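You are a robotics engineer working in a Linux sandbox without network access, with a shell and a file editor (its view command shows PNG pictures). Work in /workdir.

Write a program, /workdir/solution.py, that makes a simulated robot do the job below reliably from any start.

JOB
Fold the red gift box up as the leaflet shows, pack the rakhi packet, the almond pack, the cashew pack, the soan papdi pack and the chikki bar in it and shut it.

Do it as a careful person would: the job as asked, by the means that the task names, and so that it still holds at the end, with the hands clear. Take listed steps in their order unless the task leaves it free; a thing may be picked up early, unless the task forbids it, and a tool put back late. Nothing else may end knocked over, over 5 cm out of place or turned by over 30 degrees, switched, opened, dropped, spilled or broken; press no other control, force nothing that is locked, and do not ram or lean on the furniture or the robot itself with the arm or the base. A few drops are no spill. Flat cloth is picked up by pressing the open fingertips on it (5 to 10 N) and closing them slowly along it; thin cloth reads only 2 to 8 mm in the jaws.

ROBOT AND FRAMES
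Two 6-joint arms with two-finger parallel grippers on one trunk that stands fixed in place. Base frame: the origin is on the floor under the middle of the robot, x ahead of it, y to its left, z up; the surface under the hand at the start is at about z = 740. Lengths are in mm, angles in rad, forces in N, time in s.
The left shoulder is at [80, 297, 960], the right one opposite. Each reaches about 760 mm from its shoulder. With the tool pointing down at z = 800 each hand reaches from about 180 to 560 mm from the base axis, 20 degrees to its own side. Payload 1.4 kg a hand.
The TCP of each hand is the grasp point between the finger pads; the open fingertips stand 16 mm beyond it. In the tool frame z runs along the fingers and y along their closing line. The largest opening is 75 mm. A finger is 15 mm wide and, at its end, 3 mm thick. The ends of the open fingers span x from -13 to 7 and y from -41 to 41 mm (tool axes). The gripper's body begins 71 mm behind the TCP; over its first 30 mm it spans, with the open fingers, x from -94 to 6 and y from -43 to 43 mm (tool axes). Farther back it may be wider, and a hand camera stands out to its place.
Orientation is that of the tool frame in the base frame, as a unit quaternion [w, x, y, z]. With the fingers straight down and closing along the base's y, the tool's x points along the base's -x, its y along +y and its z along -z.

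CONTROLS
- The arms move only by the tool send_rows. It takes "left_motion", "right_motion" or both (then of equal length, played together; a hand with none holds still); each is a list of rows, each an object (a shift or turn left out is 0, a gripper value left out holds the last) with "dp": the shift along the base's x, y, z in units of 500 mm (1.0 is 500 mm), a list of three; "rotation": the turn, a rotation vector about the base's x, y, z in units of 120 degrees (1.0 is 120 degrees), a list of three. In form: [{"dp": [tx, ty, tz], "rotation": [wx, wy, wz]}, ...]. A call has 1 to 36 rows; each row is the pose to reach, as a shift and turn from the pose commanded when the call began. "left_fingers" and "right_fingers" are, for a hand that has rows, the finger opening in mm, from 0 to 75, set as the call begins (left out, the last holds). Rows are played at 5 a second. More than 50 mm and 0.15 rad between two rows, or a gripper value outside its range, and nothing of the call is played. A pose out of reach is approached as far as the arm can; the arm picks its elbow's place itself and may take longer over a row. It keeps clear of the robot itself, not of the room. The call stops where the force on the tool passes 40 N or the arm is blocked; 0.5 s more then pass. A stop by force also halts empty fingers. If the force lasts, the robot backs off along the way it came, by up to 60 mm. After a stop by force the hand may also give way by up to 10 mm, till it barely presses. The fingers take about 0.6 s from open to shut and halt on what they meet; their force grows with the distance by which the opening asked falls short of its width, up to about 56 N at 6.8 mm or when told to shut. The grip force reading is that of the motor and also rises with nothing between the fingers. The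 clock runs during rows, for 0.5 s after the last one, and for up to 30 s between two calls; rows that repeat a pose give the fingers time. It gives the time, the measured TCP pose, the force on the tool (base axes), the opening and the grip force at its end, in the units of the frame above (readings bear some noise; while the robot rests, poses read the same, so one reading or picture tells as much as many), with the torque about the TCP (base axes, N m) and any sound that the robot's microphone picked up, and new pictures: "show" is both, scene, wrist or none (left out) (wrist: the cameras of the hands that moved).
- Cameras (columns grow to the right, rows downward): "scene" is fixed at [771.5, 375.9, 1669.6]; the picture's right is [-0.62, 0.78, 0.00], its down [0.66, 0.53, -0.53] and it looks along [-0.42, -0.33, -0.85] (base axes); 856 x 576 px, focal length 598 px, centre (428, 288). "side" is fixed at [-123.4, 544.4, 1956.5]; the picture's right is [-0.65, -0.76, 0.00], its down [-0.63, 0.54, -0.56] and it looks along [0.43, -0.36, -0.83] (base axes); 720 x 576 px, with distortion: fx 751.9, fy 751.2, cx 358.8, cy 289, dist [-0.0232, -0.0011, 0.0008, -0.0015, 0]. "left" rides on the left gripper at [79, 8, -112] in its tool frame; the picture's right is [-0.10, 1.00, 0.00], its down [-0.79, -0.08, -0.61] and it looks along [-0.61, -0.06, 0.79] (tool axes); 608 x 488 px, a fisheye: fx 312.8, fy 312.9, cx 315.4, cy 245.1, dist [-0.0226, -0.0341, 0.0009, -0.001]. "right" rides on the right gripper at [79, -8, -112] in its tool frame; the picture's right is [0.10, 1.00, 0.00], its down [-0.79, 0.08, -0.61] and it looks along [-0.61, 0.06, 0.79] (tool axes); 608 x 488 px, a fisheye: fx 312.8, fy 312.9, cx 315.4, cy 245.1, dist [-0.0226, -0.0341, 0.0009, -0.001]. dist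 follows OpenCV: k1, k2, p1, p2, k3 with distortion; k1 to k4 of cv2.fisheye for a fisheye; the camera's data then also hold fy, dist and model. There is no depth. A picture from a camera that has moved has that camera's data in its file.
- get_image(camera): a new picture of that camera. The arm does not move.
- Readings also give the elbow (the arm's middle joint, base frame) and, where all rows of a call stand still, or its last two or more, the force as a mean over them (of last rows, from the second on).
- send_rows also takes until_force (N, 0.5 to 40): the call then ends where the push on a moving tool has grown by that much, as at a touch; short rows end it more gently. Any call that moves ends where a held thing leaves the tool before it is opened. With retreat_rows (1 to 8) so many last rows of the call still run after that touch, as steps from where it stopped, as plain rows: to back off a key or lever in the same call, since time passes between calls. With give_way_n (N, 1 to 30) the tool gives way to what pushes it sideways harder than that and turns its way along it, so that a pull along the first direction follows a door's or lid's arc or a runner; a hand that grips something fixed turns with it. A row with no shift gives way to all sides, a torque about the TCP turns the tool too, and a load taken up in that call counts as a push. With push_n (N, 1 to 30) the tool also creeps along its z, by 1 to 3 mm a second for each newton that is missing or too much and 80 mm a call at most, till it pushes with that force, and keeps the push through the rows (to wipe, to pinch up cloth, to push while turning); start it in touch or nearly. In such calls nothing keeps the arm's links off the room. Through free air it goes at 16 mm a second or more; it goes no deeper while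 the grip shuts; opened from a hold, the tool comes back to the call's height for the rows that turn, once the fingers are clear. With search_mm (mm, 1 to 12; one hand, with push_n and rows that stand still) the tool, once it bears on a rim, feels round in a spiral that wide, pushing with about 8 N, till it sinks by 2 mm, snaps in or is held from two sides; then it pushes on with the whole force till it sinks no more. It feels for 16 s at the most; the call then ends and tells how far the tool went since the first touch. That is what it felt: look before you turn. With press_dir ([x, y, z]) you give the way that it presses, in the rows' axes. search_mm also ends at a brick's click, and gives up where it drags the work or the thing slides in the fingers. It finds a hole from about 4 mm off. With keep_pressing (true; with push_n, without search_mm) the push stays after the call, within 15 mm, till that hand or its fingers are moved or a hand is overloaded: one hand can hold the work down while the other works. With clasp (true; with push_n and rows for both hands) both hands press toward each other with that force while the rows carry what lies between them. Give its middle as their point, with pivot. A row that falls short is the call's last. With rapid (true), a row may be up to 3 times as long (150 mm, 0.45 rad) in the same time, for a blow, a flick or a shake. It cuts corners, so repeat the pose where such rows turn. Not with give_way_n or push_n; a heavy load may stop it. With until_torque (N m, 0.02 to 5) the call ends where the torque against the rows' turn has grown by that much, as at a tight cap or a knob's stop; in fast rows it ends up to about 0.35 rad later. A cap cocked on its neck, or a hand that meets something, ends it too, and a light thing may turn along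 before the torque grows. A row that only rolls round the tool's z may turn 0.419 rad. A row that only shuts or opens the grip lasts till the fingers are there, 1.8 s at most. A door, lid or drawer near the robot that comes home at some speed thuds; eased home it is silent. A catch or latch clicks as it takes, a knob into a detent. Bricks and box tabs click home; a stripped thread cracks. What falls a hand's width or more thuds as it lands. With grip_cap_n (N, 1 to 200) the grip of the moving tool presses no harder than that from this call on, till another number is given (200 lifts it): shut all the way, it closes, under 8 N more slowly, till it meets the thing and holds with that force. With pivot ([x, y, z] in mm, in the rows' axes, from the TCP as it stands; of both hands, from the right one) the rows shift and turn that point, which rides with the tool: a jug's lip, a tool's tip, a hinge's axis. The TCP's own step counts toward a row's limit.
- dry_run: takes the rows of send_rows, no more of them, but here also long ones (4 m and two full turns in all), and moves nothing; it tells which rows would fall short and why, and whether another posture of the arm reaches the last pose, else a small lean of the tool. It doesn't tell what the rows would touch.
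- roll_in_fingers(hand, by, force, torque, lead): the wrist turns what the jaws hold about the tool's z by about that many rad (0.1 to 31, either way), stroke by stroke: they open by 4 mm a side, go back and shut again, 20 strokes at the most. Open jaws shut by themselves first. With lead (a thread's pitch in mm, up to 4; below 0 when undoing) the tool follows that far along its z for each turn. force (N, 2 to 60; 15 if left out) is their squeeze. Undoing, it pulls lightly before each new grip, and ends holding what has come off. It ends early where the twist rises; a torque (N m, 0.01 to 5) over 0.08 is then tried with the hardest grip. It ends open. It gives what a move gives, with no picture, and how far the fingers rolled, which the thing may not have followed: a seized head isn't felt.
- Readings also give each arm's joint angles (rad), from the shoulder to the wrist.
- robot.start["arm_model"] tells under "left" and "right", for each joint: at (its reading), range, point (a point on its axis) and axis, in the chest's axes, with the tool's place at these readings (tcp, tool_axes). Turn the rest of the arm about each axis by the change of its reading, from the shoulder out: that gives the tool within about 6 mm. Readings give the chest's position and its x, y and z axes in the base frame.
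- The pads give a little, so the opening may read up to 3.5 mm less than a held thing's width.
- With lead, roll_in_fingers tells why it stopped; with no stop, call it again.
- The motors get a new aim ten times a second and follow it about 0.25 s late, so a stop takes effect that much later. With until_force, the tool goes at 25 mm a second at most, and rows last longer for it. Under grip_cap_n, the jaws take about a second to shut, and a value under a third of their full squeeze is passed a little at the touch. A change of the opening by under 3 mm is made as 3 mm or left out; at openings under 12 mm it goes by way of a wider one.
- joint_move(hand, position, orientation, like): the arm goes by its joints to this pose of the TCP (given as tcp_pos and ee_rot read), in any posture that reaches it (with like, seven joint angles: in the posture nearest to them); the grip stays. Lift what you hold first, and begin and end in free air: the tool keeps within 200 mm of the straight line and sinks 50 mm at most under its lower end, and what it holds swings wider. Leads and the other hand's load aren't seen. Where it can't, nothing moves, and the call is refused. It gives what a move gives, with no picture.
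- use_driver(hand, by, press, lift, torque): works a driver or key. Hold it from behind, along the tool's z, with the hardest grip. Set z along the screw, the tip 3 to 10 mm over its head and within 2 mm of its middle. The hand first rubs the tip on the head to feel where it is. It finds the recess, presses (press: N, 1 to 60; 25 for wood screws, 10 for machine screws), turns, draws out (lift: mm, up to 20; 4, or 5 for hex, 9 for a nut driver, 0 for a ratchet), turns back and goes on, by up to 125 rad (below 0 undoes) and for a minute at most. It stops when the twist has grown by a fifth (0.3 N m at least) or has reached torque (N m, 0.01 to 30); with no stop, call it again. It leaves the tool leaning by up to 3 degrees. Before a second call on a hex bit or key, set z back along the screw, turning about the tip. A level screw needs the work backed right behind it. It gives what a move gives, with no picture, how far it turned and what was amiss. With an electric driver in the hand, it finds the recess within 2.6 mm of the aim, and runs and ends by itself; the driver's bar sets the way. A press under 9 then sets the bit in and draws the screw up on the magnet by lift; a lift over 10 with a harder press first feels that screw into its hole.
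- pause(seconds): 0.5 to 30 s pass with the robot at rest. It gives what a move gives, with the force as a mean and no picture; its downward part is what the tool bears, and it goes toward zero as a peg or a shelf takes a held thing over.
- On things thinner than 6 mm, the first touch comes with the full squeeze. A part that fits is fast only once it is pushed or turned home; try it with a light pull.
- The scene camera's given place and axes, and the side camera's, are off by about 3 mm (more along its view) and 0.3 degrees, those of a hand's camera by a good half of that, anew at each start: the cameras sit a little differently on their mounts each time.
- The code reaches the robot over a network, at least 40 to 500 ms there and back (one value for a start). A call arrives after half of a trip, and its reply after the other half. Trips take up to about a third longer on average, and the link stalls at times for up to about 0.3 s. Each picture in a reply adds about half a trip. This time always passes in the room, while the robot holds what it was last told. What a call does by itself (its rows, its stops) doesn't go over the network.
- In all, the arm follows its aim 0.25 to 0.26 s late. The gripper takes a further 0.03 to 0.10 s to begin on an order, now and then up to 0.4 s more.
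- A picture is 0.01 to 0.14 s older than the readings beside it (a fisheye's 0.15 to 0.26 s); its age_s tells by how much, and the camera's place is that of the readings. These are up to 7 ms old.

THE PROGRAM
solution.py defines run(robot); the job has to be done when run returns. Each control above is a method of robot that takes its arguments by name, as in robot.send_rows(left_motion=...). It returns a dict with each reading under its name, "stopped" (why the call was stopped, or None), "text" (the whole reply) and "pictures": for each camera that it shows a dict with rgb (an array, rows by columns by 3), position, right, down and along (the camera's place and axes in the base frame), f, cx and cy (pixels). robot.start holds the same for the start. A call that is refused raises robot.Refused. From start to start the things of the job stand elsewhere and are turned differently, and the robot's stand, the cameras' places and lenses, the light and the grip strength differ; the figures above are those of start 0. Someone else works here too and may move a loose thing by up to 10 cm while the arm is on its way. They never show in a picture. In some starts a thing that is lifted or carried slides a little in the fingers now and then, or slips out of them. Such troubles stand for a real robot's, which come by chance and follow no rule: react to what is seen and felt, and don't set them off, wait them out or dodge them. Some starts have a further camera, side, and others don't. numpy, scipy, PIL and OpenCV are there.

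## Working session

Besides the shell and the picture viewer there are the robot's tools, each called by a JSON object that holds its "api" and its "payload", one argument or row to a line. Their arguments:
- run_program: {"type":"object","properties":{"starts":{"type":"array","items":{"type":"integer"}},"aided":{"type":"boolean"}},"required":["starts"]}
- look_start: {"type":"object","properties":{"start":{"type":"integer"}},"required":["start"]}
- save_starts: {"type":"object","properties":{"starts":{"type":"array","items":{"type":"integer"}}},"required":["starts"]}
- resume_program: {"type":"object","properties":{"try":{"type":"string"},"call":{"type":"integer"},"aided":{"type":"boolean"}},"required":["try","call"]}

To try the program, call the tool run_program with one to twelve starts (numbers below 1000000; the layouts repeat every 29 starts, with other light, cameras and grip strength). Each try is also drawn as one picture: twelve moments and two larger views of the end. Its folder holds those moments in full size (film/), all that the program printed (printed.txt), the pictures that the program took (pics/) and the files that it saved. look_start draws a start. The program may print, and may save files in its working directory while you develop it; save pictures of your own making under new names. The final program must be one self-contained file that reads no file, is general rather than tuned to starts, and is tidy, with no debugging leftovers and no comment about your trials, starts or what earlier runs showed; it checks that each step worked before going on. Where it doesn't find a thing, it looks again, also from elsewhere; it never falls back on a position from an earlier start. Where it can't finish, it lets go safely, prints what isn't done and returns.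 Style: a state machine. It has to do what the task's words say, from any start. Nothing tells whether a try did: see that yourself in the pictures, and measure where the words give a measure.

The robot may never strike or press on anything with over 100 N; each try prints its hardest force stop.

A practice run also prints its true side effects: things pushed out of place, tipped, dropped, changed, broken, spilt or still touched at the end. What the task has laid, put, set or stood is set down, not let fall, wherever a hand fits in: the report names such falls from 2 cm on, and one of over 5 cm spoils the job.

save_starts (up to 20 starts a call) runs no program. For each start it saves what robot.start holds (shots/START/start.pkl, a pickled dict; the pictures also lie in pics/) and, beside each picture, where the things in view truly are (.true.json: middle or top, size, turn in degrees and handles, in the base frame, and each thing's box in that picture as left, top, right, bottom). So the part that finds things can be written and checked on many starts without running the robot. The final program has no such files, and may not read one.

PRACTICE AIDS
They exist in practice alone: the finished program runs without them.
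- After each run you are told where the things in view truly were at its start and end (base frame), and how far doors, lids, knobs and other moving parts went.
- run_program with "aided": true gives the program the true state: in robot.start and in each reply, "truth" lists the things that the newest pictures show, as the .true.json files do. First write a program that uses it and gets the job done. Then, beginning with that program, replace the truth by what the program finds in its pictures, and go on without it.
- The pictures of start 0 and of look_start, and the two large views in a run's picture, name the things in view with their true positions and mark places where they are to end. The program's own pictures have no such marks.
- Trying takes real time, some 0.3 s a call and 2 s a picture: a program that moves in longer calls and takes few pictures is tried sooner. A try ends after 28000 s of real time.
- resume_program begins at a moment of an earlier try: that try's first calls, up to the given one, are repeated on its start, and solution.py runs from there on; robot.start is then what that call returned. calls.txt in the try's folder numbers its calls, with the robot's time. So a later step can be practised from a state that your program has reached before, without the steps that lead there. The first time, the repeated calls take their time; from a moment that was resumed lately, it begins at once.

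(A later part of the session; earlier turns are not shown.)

```bash
cd /workdir/src && wc -l *.py *.sh && cat b.sh o.sh m.sh && cat a_kin.py b_cam.py
```

```text
   194 a_kin.py
    85 b_cam.py
   130 c_carton.py
   189 d_track.py
    18 dr.py
    43 dv.py
   359 e_arms.py
     6 ed.py
   156 f_plan.py
   218 g_steps.py
   250 h_fold.py
   215 i_pack.py
   266 j_see.py
   293 k_job.py
    31 mock.py
    22 t1.py
    14 t2.py
    15 t3.py
    31 t4.py
    21 t5.py
    22 t6.py
    15 t7.py
    14 t8.py
    21 t9.py
    40 x1.py
    11 x2.py
    11 x3.py
    68 x_dev.py
     3 b.sh
     3 build.sh
     2 m.sh
     2 o.sh
  2768 total
#!/bin/bash
# ./b.sh UNTIL [run call]     (R = recoveries allowed)
cd /workdir/src; if [ -n "$2" ]; then echo "FROM=('$2','$3')"; ls ../runs/$2/ck_$3.pkl >&2; else echo "FROM=None"; fi > /tmp/cfg.py; echo "UNTIL='$1'; STOP_RECOVER=${R:-3}" >> /tmp/cfg.py; ./build.sh /tmp/cfg.py $X
#!/bin/bash
d=$(ls -d /workdir/runs/* | grep "${1:-.}" | tail -1); echo $d; date; grep -v '   settle' $d/out.txt | cut -c1-${W:-200}
#!/bin/bash
cd /workdir/src; python3 mock.py ${1:-12}; grep -v -e '   settle' -e '^[0-9]*   ' -e ' see ' -e CHECKP /tmp/m/out.txt | cut -c1-220 | tail -${2:-30}
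"""Folds the gift box up from its flat blank, packs the five gifts in it and shuts it."""
import heapq
from collections import Counter
from enum import Enum, auto
from itertools import product

import cv2
import numpy as np
from scipy.spatial.distance import cdist
from scipy.spatial.transform import Rotation

# ---------------------------------------------------------------- geometry

X, Y, Z = np.eye(3)
rad, deg = np.radians, np.degrees
TABLE = 740.0
CROSS = np.array([np.cross(np.eye(3), axis).ravel() for axis in np.eye(3)])


def norm(v):
    return np.linalg.norm(v, axis=-1)


def unit(v):
    return v / (norm(v)[..., None] + 1e-12)


def wrap(a):
    return (a + np.pi) % (2 * np.pi) - np.pi


def skew(v):
    return (v @ CROSS).reshape(*np.shape(v), 3)


def spin(v):
    """Rotation matrices of rotation vectors."""
    a = norm(v)[..., None, None] + 1e-12
    k = skew(v) / a
    return np.eye(3) + np.sin(a) * k + (1 - np.cos(a)) * k @ k


def about(axis, a):
    return spin(np.asarray(a, float)[..., None] * axis)


def rotvec(R):
    return Rotation.from_matrix(R).as_rotvec()


def flip(R):
    return np.swapaxes(R, -1, -2)


def apply(R, v):
    return (R @ np.asarray(v, float)[..., None])[..., 0]


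def frame(p, R=np.eye(3), point=np.zeros(3)):
    """The poses (4 x 4) with axes R that bring their own point to p."""
    p = np.asarray(p, float) - apply(R, point)
    T = np.zeros((*p.shape[:-1], 4, 4))
    T[..., :3, :3], T[..., :3, 3], T[..., 3, 3] = R, p, 1
    return T


def place(T, point):
    return apply(T[..., :3, :3], point) + T[..., :3, 3]


def local(T, p):
    return apply(flip(T[..., :3, :3]), p - T[..., :3, 3])


def shifted(T, by):
    return frame(T[..., :3, 3] + by, T[..., :3, :3])


def blend(A, B, t, point):
    """Poses between A and B along which the given tool point goes straight."""
    a, b = place(A, point), place(B, point)
    turn = rotvec(B[:3, :3] @ A[:3, :3].T)
    return frame(a + t[:, None] * (b - a), spin(t[:, None] * turn) @ A[:3, :3], point)


def apart(A, B):
    return norm(A[:3, 3] - B[:3, 3]), norm(rotvec(B[:3, :3] @ A[:3, :3].T))


def level_poses(places):
    """The poses for rows of x, y, z and heading."""
    return frame(places[..., :3], about(Z, places[..., 3]))


def heading_of(T):
    return np.arctan2(T[1, 0], T[0, 0])


def box_gap(centres, radii, boxes):
    """The least gap between each set of balls and the boxes (pose, half size)."""
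    gap = np.full(centres.shape[:-2], np.inf)
    for T, half in boxes:
        outside = np.maximum(abs((centres - T[:3, 3]) @ T[:3, :3]) - half, 0)
        gap = np.minimum(gap, (norm(outside) - radii).min(-1))
    return gap


# ---------------------------------------------------------------- the arms' build

HANDS = ("left", "right")
SIDE = {"left": 1, "right": -1}
DOWN = np.diag([-1.0, 1, -1])
FLANGE = np.array([[0.0, 0, 1], [0, 1, 0], [-1, 0, 0]])
WRIST = np.array([44.0, 0, 166.3])
TIP = np.array([1.0, 0, 16])
UPPER, FORE = 264.0, np.array([245.0, 0, 60])
LOW = np.array([-2.5, -1.536, -1.536, -1.536, -1.536, -2.059])
HIGH = np.array([2.5, 2.059, 1.483, 1.536, 1.536, 2.059])
STIFFNESS = np.array([80, 80, 80, 10.5, 10.5, 10.5]) * 900  # N mm a rad
FRICTION_LAG = np.array([3, 10.5, 5, 4.3, 5, 4.6]) / 1000  # rad


def shoulder(hand):
    return np.array([60.0, 300 * SIDE[hand], 960])


def chain(hand, q):
    """The tool's pose, and a point on and the direction of each joint's axis."""
    R = about(Z, q[..., 0])
    start = shoulder(hand) + 20 * R[..., 0]
    axes = [R[..., 2]] + [R[..., 1]] * 3
    R = R @ about(Y, q[..., 1])
    elbow = start + UPPER * R[..., 2]
    R = R @ about(Y, q[..., 2])
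    knuckle = elbow + R @ FORE
    R = R @ about(Y, q[..., 3])
    wrist = knuckle + 74 * R[..., 0]
    axes.append(R[..., 2])
    R = R @ about(Z, q[..., 4])
    axes.append(R[..., 0])
    R = R @ about(X, q[..., 5]) @ FLANGE
    points = [shoulder(hand) + 0 * start, start, elbow, knuckle, wrist, wrist]
    return frame(wrist + R @ WRIST, R), np.stack(points, -2), np.stack(axes, -2)


def solve_joints(hand, T):
    """Joint angles for tool poses, and how far (about rad) they stay from every limit."""
    w = place(T, -WRIST) - shoulder(hand)
    heading = np.arctan2(w[..., 1], w[..., 0])
    M = about(Z, -heading) @ T[..., :3, :3] @ FLANGE.T
    pitch = np.arctan2(-M[..., 2, 0], M[..., 0, 0])
    r = norm(w[..., :2]) - 20 - 74 * np.cos(pitch)
    z = w[..., 2] + 74 * np.sin(pitch)
    fore, span = norm(FORE), np.hypot(r, z)
    bend = np.arccos(np.clip((span**2 - UPPER**2 - fore**2) / (2 * UPPER * fore), -1, 1))
    lift = np.arctan2(r, z) - np.arctan2(fore * np.sin(bend), UPPER + fore * np.cos(bend))
    elbow = bend - np.arctan2(FORE[0], FORE[2])
    q = np.stack([heading, lift, elbow, pitch - lift - elbow, np.arcsin(np.clip(M[..., 1, 0], -1, 1)),
                  np.arctan2(-M[..., 1, 2], M[..., 1, 1])], -1)
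    return q, np.minimum(np.minimum(q - LOW, HIGH - q).min(-1), (UPPER + fore - 8 - span) / 100)


def read_joints(hand, reply):
    q, s = reply[hand + "_joint angles"], SIDE[hand]
    return np.array([-s * q[0], q[1], q[3] - np.pi / 2, q[4], s * (q[5] - np.pi / 2), -s * q[6]])


def read_pose(hand, reply):
    R = Rotation.from_quat(np.roll(reply[hand + "_ee_rot"], -1)).as_matrix()
    return frame(reply[hand + "_tcp_pos"], R)


# Balls (x, z, radius in the tool frame) that fill a finger, the fingertip first.
FINGER = np.array([(0.5, 12, 4), (1, 0, 5), (-13, 2, 4), (0, -14, 6), (-14, -12, 6), (-27, -12, 5), (-1, -31, 8),
                   (-21, -29, 8), (-42, -28, 7), (-4, -52, 11), (-31, -50, 11), (-59, -42, 9), (-80, -56, 12)], float)
PALM = [(x, y, -91, 21) for x in (-74, -44, -14) for y in (-23, 0, 23)]
PALM += [(-44, 0, -128, 40), (-44, 0, -166, 40), (15, 0, -128, 14), (45, 0, -128, 14)]
TIP_BALLS = 6


def balls(hand, q, opening, burden=()):
    """Centres and radii of balls that fill the arm and its burden; the first TIP_BALLS are the ends of the fingers."""
    T, points, axes = chain(hand, q)
    own = [(x, s * (opening / 2 + 0.7 * r), z, r) for x, z, r in FINGER for s in (1, -1)]
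    own = np.array(own + PALM + [(79, 8 * SIDE[hand], -114, 23)] + list(burden))
    centres = [place(T[..., None, :, :], own[:, :3]), points[..., 4:5, :] + axes[..., 4:5, :] * [[30], [56]]]
    radii = [own[:, 3], [36, 34]]
    for joint, count, radius in ((4, 2, 40), (3, 5, 46), (2, 4, 50)):
        a, b = points[..., joint, None, :], points[..., joint - 1, None, :]
        centres.append(a + (b - a) * np.linspace(0, 1, count + 1)[1:, None])
        radii.append([radius] * count)
    return np.concatenate(centres, -2), np.concatenate(radii)


from a_kin import *  #DEV
# ---------------------------------------------------------------- cameras


class View:
    """One picture with its lens, and its camera's pose (x right, y down, z ahead)."""

    def __init__(self, name, picture):
        self.name, self.rgb = name, picture["rgb"]
        self.fisheye = picture.get("model") == "fisheye"
        self.focal = np.array([picture["f"], picture.get("fy", picture["f"])])
        self.centre = np.array([picture["cx"], picture["cy"]])
        self.dist = np.array(picture.get("dist", np.zeros(5)), float)
        axes = np.array([picture["right"], picture["down"], picture["along"]], float).T
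        self.told = self.pose = frame(picture["position"], Rotation.from_matrix(axes).as_matrix())
        self.found = self.expected = 0  # points on the carton's edges
        self.smooth = cv2.GaussianBlur(self.rgb.astype("f4"), (0, 0), 0.7)

    @property
    def eye(self):
        return self.pose[:3, 3]

    def distort(self, x, y):
        k1, k2, p1, p2, k3 = self.dist
        r2 = x * x + y * y
        s = 1 + r2 * (k1 + r2 * (k2 + r2 * k3))
        return np.stack([x * s + 2 * p1 * x * y + p2 * (r2 + 2 * x * x),
                         y * s + 2 * p2 * x * y + p1 * (r2 + 2 * y * y)], -1)

    def fisheye_gain(self, angle):
        return 1 + sum(k * angle ** (2 * i + 2) for i, k in enumerate(self.dist))

    def project(self, points):
        q = (points - self.eye) @ self.pose[:3, :3]
        if self.fisheye:
            angle = np.minimum(np.arctan2(norm(q[..., :2]), q[..., 2]), 1.3)
            xy = unit(q[..., :2]) * (angle * self.fisheye_gain(angle))[..., None]
        else:
            depth = np.maximum(q[..., 2], 0.7 * norm(q[..., :2]) + 1e-6)
            xy = self.distort(q[..., 0] / depth, q[..., 1] / depth)
        return xy * self.focal + self.centre

    def rays(self, pixels):
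        xy = (pixels - self.centre) / self.focal
        if self.fisheye:
            angle = norm(xy)
            for _ in range(5):
                angle = np.minimum(norm(xy) / self.fisheye_gain(angle), 1.3)
            q = np.concatenate([unit(xy) * np.sin(angle)[..., None], np.cos(angle)[..., None]], -1)
        else:
            flat = xy
            for _ in range(4):
                flat = flat + xy - self.distort(flat[..., 0], flat[..., 1])
            q = unit(np.concatenate([flat, np.ones_like(flat[..., :1])], -1))
        return q @ self.pose[:3, :3].T

    def shows(self, pixels, border=5):
        inside = ((pixels > border) & (pixels < np.array(self.rgb.shape[1::-1]) - border)).all(-1)
        return inside & (norm((pixels - self.centre) / self.focal) < 0.955) if self.fisheye else inside

    def sample(self, pixels):
        uv = (pixels - 0.5).astype("f4")
        return cv2.remap(self.smooth, uv[..., 0], uv[..., 1], cv2.INTER_LINEAR, borderMode=cv2.BORDER_REPLICATE)

    def colours(self, points):
        """The picture's colours at points of the room."""
        return self.sample(self.project(points.reshape(len(points), -1, 3))).reshape(points.shape)

    def behind(self, points, centres, radii, boxes):
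        """Which of the points lie behind one of the balls or boxes."""
        way, to = points - self.eye, (centres - self.eye).astype("f4")
        along = unit(way).astype("f4") @ to.T
        entry = np.sqrt(np.maximum((to**2).sum(1) - radii**2, 0)).astype("f4")
        hidden = ((along > entry) & (along - radii.astype("f4") < norm(way)[:, None])).any(1)
        for T, half in boxes:
            faces = (np.array([[-half], [half]]) - local(T, self.eye)) / (way @ T[:3, :3] + 1e-9)
            enters, leaves = faces.min(0).max(1), faces.max(0).min(1)
            hidden |= (enters < leaves) & (enters > 0) & (enters < 1)
        return hidden


def redness(colour):
    return (colour[..., 0] - colour[..., 1:].max(-1)) / (colour[..., 0] + 12)
```

```bash
cd /workdir/src && cat c_carton.py d_track.py
```

```text
from b_cam import *  #DEV
# ---------------------------------------------------------------- the carton
# Box frame: origin on the table under the middle of the floor, y toward the lid.

CARD = 2.8
WALL = 53.1


def mirrored(half):
    return half + [(-x, y) for x, y in half[::-1]]


def cut_blank():
    """For each panel: its parent, its outline, the middle of its crease and the way from there to its free edge."""
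    tab = [(39.5, -198.3), (40.5, -201.3), (71.5, -201.3), (72.5, -198.3)]
    panels = {
        "floor": (None, mirrored([(101.5, -86.6), (101.5, 86.5)]), None, None),
        "front": ("floor", mirrored([(102.5, -139.7), (102.5, -86.6)]), (0, -86.6), (0, -1)),
        "top": ("front", mirrored([(99, -146.4), (99.5, -139.7)]), (0, -139.7), (0, -1)),
        "inner": ("top", mirrored(tab + [(96, -198.3), (99, -146.4)]), (0, -146.4), (0, -1)),
        "back": ("floor", mirrored([(101.3, 86.5), (101.3, 139.5)]), (0, 86.5), (0, 1)),
        "lid": ("back", mirrored([(97.2, 139.5), (97.2, 302.7)]), (0, 139.5), (0, 1)),
        "flap": ("lid", mirrored([(93, 302.7), (80.5, 347.6)]), (0, 302.7), (0, 1)),
    }
    side = [(101.5, -83.3), (154.7, -83.3), (154.7, 83.3), (101.5, 83.3)]
    ear = [(105, 83.3), (152.8, 83.3), (152.8, 124), (143.3, 143.6), (105, 143.6)]
    wing = [(97.2, 146), (104, 147.3), (112, 152.3), (121, 160.5), (131, 174), (142.2, 195), (142.2, 278.5),
            (97.2, 296.5)]
    for s, sign in ((1, "+"), (-1, "-")):
        panels["side" + sign] = ("floor", np.multiply(side, (s, 1)), (s * 101.5, 0), (s, 0))
        for e, name in ((-1, "fore"), (1, "aft")):
            panels[name + sign] = ("side" + sign, np.multiply(ear, (s, e)), (s * 128.9, e * 83.3), (0, e))
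        panels["wing" + sign] = ("lid", np.multiply(wing, (s, 1)), (s * 97.2, 236), (s, 0))
    return panels


class Panel:
    def __init__(self, name, parent, outline, crease, way):
        self.name, self.parent, self.outline = name, parent, np.array(outline, float)
        low, high = self.outline.min(0), self.outline.max(0)
        self.middle, self.half = np.append((low + high) / 2, 0), np.append(high - low, CARD) / 2
        corners = np.pad(self.outline, ((0, 0), (0, 1)))
        self.rim = np.vstack([np.linspace(a, b, int(norm(b - a) / 25) + 1, endpoint=False)
                              for a, b in zip(corners, np.roll(corners, -1, 0))])
        self.mask = np.zeros((1200, 700), "u1")
        cv2.fillPoly(self.mask, [np.round((self.outline + [175, 220]) * 32).astype("i4")], 1, shift=4)
        if parent:
            way = np.append(way, 0.0)
            self.crease = frame(np.append(crease, 0), np.c_[way, np.cross(Z, way), Z])
            self.length = ((self.outline - crease) @ way[:2]).max() - 3 * (name == "inner")  # less its tabs

    def covers(self, points):
        i = np.clip(np.round((points[:, :2] + [175, 220]) * 2), 0, [699, 1199]).astype(int)
        return self.mask[i[:, 1], i[:, 0]] > 0


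PANELS = {name: Panel(name, *data) for name, data in cut_blank().items()}
NAMES = list(PANELS)
FOLDS = NAMES[1:]
SLOT = np.array([(39.5, -82.2), (39.5, -77.6), (72.5, -77.6), (72.5, -82.2)])


def lineage(name):
    return [name] + lineage(PANELS[name].parent) if name else []


def family(name):
    return [other for other in NAMES if name in lineage(other)]


def cut_edges(step=5.0):
    """Points along the blank's cut edges: panel number, place, outward normal."""
    rows = []
    loops = [(i, panel.outline, 1) for i, panel in enumerate(PANELS.values())]
    for i, loop, outward in loops + [(0, SLOT * (s, 1), -1) for s in (1, -1)]:
        after = np.roll(loop, -1, 0)
        hand = outward * np.sign(np.sum(loop[:, 0] * after[:, 1] - loop[:, 1] * after[:, 0]))
        for a, b in zip(loop, after):
            count = int(norm(b - a) / step)
            normal = unit(b - a)[::-1] * (hand, -hand)
            rows += [(i, *(a + (b - a) * (k + 0.5) / count), 0, *normal, 0) for k in range(count)]
    rows = np.array(rows)
    beyond = rows[:, 1:4] + rows[:, 4:]
    free = ~np.any([p.covers(beyond) & (rows[:, 0] != i) for i, p in enumerate(PANELS.values())], 0)
    return rows[free, 0].astype(int), rows[free, 1:4], rows[free, 4:]


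EDGE_PANEL, EDGE_POINT, EDGE_NORMAL = cut_edges()
MOVES_WITH = np.array([[fold in lineage(name) for fold in FOLDS] for name in NAMES])


def panel_frames(box, angles):
    """For each panel the pose that takes its points on the flat blank into the room."""
    frames = {"floor": shifted(box, Z * CARD / 2)}
    for name in FOLDS:
        crease = PANELS[name].crease
        fold = frame(crease[:3, 3], about(crease[:3, 1], -angles[name]), crease[:3, 3])
        frames[name] = frames[PANELS[name].parent] @ fold
    return frames


def card_depth(frames, eye, rays):
    """How far each ray goes till it meets the carton."""
    depth = np.full(len(rays), np.inf)
    for name, T in frames.items():
        start, way = local(T, eye), rays @ T[:3, :3]
        face = np.sign(start[2]) * CARD / 2
        t = np.clip((face - start[2]) / np.where(abs(way[:, 2]) < 1e-6, 1e-6, way[:, 2]), -1, 1e4)
        meets = (t > 0) & (t < depth) & PANELS[name].covers(start + way * t[:, None])
        depth[meets] = t[meets]
    return depth


def rest_angle(folded):
    """Where a crease springs back to after it has been folded that far."""
    return 0.58 * np.maximum(folded - rad(12), 0)


def crease_moment(name, angle, rest):
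    """What it takes (N mm) to hold a crease at an angle; a side bears on its ears when it is folded far over."""
    width = 2 * abs(PANELS[name].crease[:3, 1]) @ PANELS[name].half
    strain = np.clip(angle - np.maximum(rest, rest_angle(angle)), 0, None) + rad(7)
    return width * strain + ("side" in name) * 1750 * np.clip(angle - rad(136), 0, rad(24))


def panel_boxes(frames, names):
    """The panels as boxes: pose and half size."""
    return [(frames[name] @ frame(PANELS[name].middle), PANELS[name].half) for name in names]


from c_carton import *  #DEV
# ---------------------------------------------------------------- tracking

POSE, ANGLES = slice(0, 3), slice(3, 17)
CAMERA = {"left": slice(17, 41), "right": slice(41, 65), "scene": slice(65, 71), "side": slice(71, 77)}
# A hand's errors: joint zeros, shift and tilt of its shoulder, its camera's mount, and what holds only nearby.
HAND_DOUBT = [0.02, 0.02, 0.02, 0.04, 0.04, 0.05] + [9] * 3 + [0.015] * 3 + [1.5] * 3 + [0.003] * 3
NEARBY_DOUBT = np.array([1.0] * 3 + [0.0035] * 3)
FIXED_DOUBT = [4] * 3 + [0.005] * 3


def error_basis(hand, q):
    """How the hand's first twelve errors shift and turn the tool; and the tool's pose as read."""
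    T, points, axes = chain(hand, q)
    arms = T[..., None, :3, 3] - points
    joints = flip(np.concatenate([np.cross(axes, arms), axes], -1))
    mount = np.zeros_like(joints) + np.eye(6)
    mount[..., :3, 3:] = -skew(arms[..., 0, :])
    return np.concatenate([joints, mount], -1), T


def nudged(T, twist):
    return frame(T[..., :3, 3] + twist[..., :3], spin(twist[..., 3:]) @ T[..., :3, :3])


def find_red_edges(view, pixels, normals, reach):
    """Along each normal, how far off (px) red card ends, and whether it does so clearly."""
    steps = np.arange(-reach.max() - 4, reach.max() + 4.01, 0.5)
    lines = pixels[:, None] + normals[:, None] * steps[:, None]
    across = normals[:, None, ::-1] * (1, -1)
    colour = sum(view.sample(lines + k * across) for k in (-2.5, 0, 2.5)) / 3
    excess = colour[..., 0] - colour[..., 1]
    red = np.clip(redness(colour) / 0.2 - 1, 0, 1)
    red[~view.shows(lines, 1)] = np.nan
    i = np.arange(8, len(steps) - 8)
    score = np.mean([red[:, i - k] for k in range(2, 8)], 0) - np.min([red[:, i + k] for k in range(1, 6)], 0)
    score += 0.1 * (excess[:, i - 2] - excess[:, i + 2]) / (abs(excess[:, i - 4]) + 10)
    score -= 0.2 * abs(steps[i]) / reach[:, None] + 9 * (abs(steps[i]) > reach[:, None])
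    score = np.nan_to_num(score, nan=-1)
    j = i[score.argmax(1)]
    profile = np.take_along_axis(excess, j[:, None] + np.arange(-7, 8), 1)
    inside = profile[:, :3].mean(1, keepdims=True)
    profile[:, 7:] = np.minimum.accumulate(profile[:, 7:], 1)
    share = np.clip((profile - profile[:, -1:]) / np.maximum(inside - profile[:, -1:], 1), 0, 1)
    return steps[j] + (share.sum(1) - 7.5) / 2, score.max(1) > 0.45


class Tracker:
    """A Kalman filter over the carton's pose and folds and the errors of hands and cameras, fed by card edges."""

    def __init__(self):
        doubt = [1, 1, 1] + [0.01] * 14 + (HAND_DOUBT + list(NEARBY_DOUBT)) * 2 + FIXED_DOUBT * 2
        self.x, self.cov = np.zeros(len(doubt)), np.diag(np.square(doubt))
        self.seen_at = {hand: np.zeros(6) for hand in HANDS}

    @property
    def box(self):
        return frame([*self.x[:2], TABLE], about(Z, self.x[2]))

    @property
    def angles(self):
        return dict(zip(FOLDS, self.x[ANGLES]))

    def frames(self, **angles):
        return panel_frames(self.box, {**self.angles, **angles})

    def snapshot(self):
        return self.x.copy(), self.cov.copy(), dict(self.seen_at)

    def restore(self, snapshot):
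        self.x, self.cov, self.seen_at = (part.copy() for part in snapshot)

    def assume(self, index, value, doubt):
        self.x[index], self.cov[index, :], self.cov[:, index] = value, 0, 0
        self.cov[index, index] = np.square(doubt)

    def assume_fold(self, name, angle, doubt):
        self.assume(3 + FOLDS.index(name), angle, doubt)

    def fold_doubt(self, name):
        return np.sqrt(self.cov.diagonal()[3 + FOLDS.index(name)])

    def loosen(self, shift, folds=rad(0.5)):
        """The carton may have moved by about that many mm."""
        self.cov[range(17), range(17)] += np.square([shift, shift, shift / 150] + [folds] * 14)

    def nearness(self, hand, q):
        return np.exp(-((q - self.seen_at[hand]) ** 2).sum(-1) / 0.5)

    def hand_error(self, hand, q):
        basis, T = error_basis(hand, q)
        errors = self.x[CAMERA[hand]]
        return basis @ errors[:12] + self.nearness(hand, q)[..., None] * errors[18:], T

    def true_pose(self, hand, q):
        twist, T = self.hand_error(hand, q)
        return nudged(T, twist)

    def joints(self, hand, T):
        """The joint readings at which the tool truly stands at T, and their margin."""
        q, margin = solve_joints(hand, T)
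        for _ in range(2):
            q, margin = solve_joints(hand, nudged(T, -self.hand_error(hand, q)[0]))
        return q, margin

    def aim(self, view):
        """Corrects the view's pose; returns how its shift and turn depend on its camera's errors."""
        errors = self.x[CAMERA[view.name]]
        if view.name not in HANDS:
            view.pose = nudged(view.told, errors)
            return np.eye(6)
        basis, T = error_basis(view.name, view.q)
        mount, lever = np.kron(np.eye(2), T[:3, :3]), np.eye(6)
        lever[:3, 3:] = -skew(view.told[:3, 3] - T[:3, 3])
        view.tool = self.true_pose(view.name, view.q)
        view.pose = view.tool @ np.linalg.inv(T) @ nudged(view.told, mount @ errors[12:18])
        return np.hstack([lever @ basis, mount, lever])

    def edges(self, view, hidden):
        """The red faces' borders that the view should show: panel, point, pixel, normal, pixels a mm."""
        frames = self.frames()
        T = np.array(list(frames.values()))[EDGE_PANEL]
        sight = local(T, view.eye) - EDGE_POINT
        own = EDGE_POINT + np.sign(sight[:, 2:]) * Z * CARD / 2
        points = place(T, own)
        pixels = view.project(points)
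        slope = np.stack([view.project(points + axis) - pixels for axis in (X, Y, Z)], -1)
        normals = unit(apply(slope @ T[:, :3, :3], np.cross(EDGE_NORMAL, Z))[:, ::-1] * (1, -1))
        outward = (apply(slope @ T[:, :3, :3], EDGE_NORMAL) * normals).sum(1)
        normals *= np.sign(outward)[:, None]
        slope = apply(flip(slope), normals)
        cut_width = -(slope * T[:, :3, 2]).sum(1) * np.sign(sight[:, 2]) * CARD
        good = view.shows(pixels) & (abs(outward) > 0.14) & ~hidden(view, points)
        good &= card_depth(frames, view.eye, unit(points - view.eye)) > norm(sight) - 4
        clear = np.all([np.isinf(card_depth(frames, view.eye, view.rays(pixels + k * normals))) for k in (2, 4)], 0)
        good &= clear | (cut_width > 2.5)
        return EDGE_PANEL[good], own[good], pixels[good], normals[good], slope[good]

    def sensitivity(self, view, panel, own, slope):
        """The edge points in the room, and how their pixels move with the state."""
        frames = self.frames()
        points = place(np.array(list(frames.values()))[panel], own)
        J = np.zeros((len(points), len(self.x)))
        J[:, :2], J[:, 2] = slope[:, :2], np.cross(points - self.box[:3, 3], slope)[:, 2]
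        creases = np.array([frames[name] @ PANELS[name].crease for name in FOLDS])
        levers = np.cross(points[:, None] - creases[:, :3, 3], slope[:, None])
        J[:, ANGLES] = -(levers * creases[:, :3, 1]).sum(-1) * MOVES_WITH[panel]
        camera = self.aim(view)
        J[:, CAMERA[view.name]] = -np.hstack([slope, np.cross(points - view.eye, slope)]) @ camera
        return points, J

    def move_on(self, hand, q):
        """Errors that held only near the last picture's posture fade."""
        keep, i = self.nearness(hand, q), np.arange(CAMERA[hand].stop - 6, CAMERA[hand].stop)
        self.x[i] *= keep
        self.cov[i] *= keep
        self.cov[:, i] *= keep
        self.cov[i, i] += (1.05 - keep**2) * NEARBY_DOUBT**2
        self.seen_at[hand] = q

    def see(self, view, hidden):
        """Fits the state to a picture; returns how many edge points were found and how many were expected."""
        if view.name in HANDS:
            self.move_on(view.name, view.q)
        prior, information = self.x.copy(), np.linalg.inv(self.cov)
        for limit in (45, 24, 12, 6, 3, 3):
            self.aim(view)
            panel, own, pixels, normals, slope = self.edges(view, hidden)
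            if len(panel) < 10:
                return 0, 0
            J = self.sensitivity(view, panel, own, slope)[1]
            reach = np.clip(2 + 2.5 * np.sqrt(((J @ self.cov) * J).sum(1)), 3, limit)
            if reach.max() < limit / 2:
                continue
            offsets, found = find_red_edges(view, pixels, normals, reach)
            target = (pixels * normals).sum(1) + offsets
            noise = np.maximum(0.7, reach / 4)
            for _ in range(3):
                points, J = self.sensitivity(view, panel, own, slope)
                miss = target - (view.project(points) * normals).sum(1)
                weight = found / (noise**2 + miss**2) / 4
                cov = np.linalg.inv(information + (J.T * weight) @ J)
                self.x += cov @ (J.T @ (weight * miss) - information @ (self.x - prior))
        self.cov = (cov + cov.T) / 2
        self.aim(view)
        view.fit = panel, pixels, normals, offsets, found  #DEV
        return np.sum(found & (abs(miss) < 1.5)), len(found)
```

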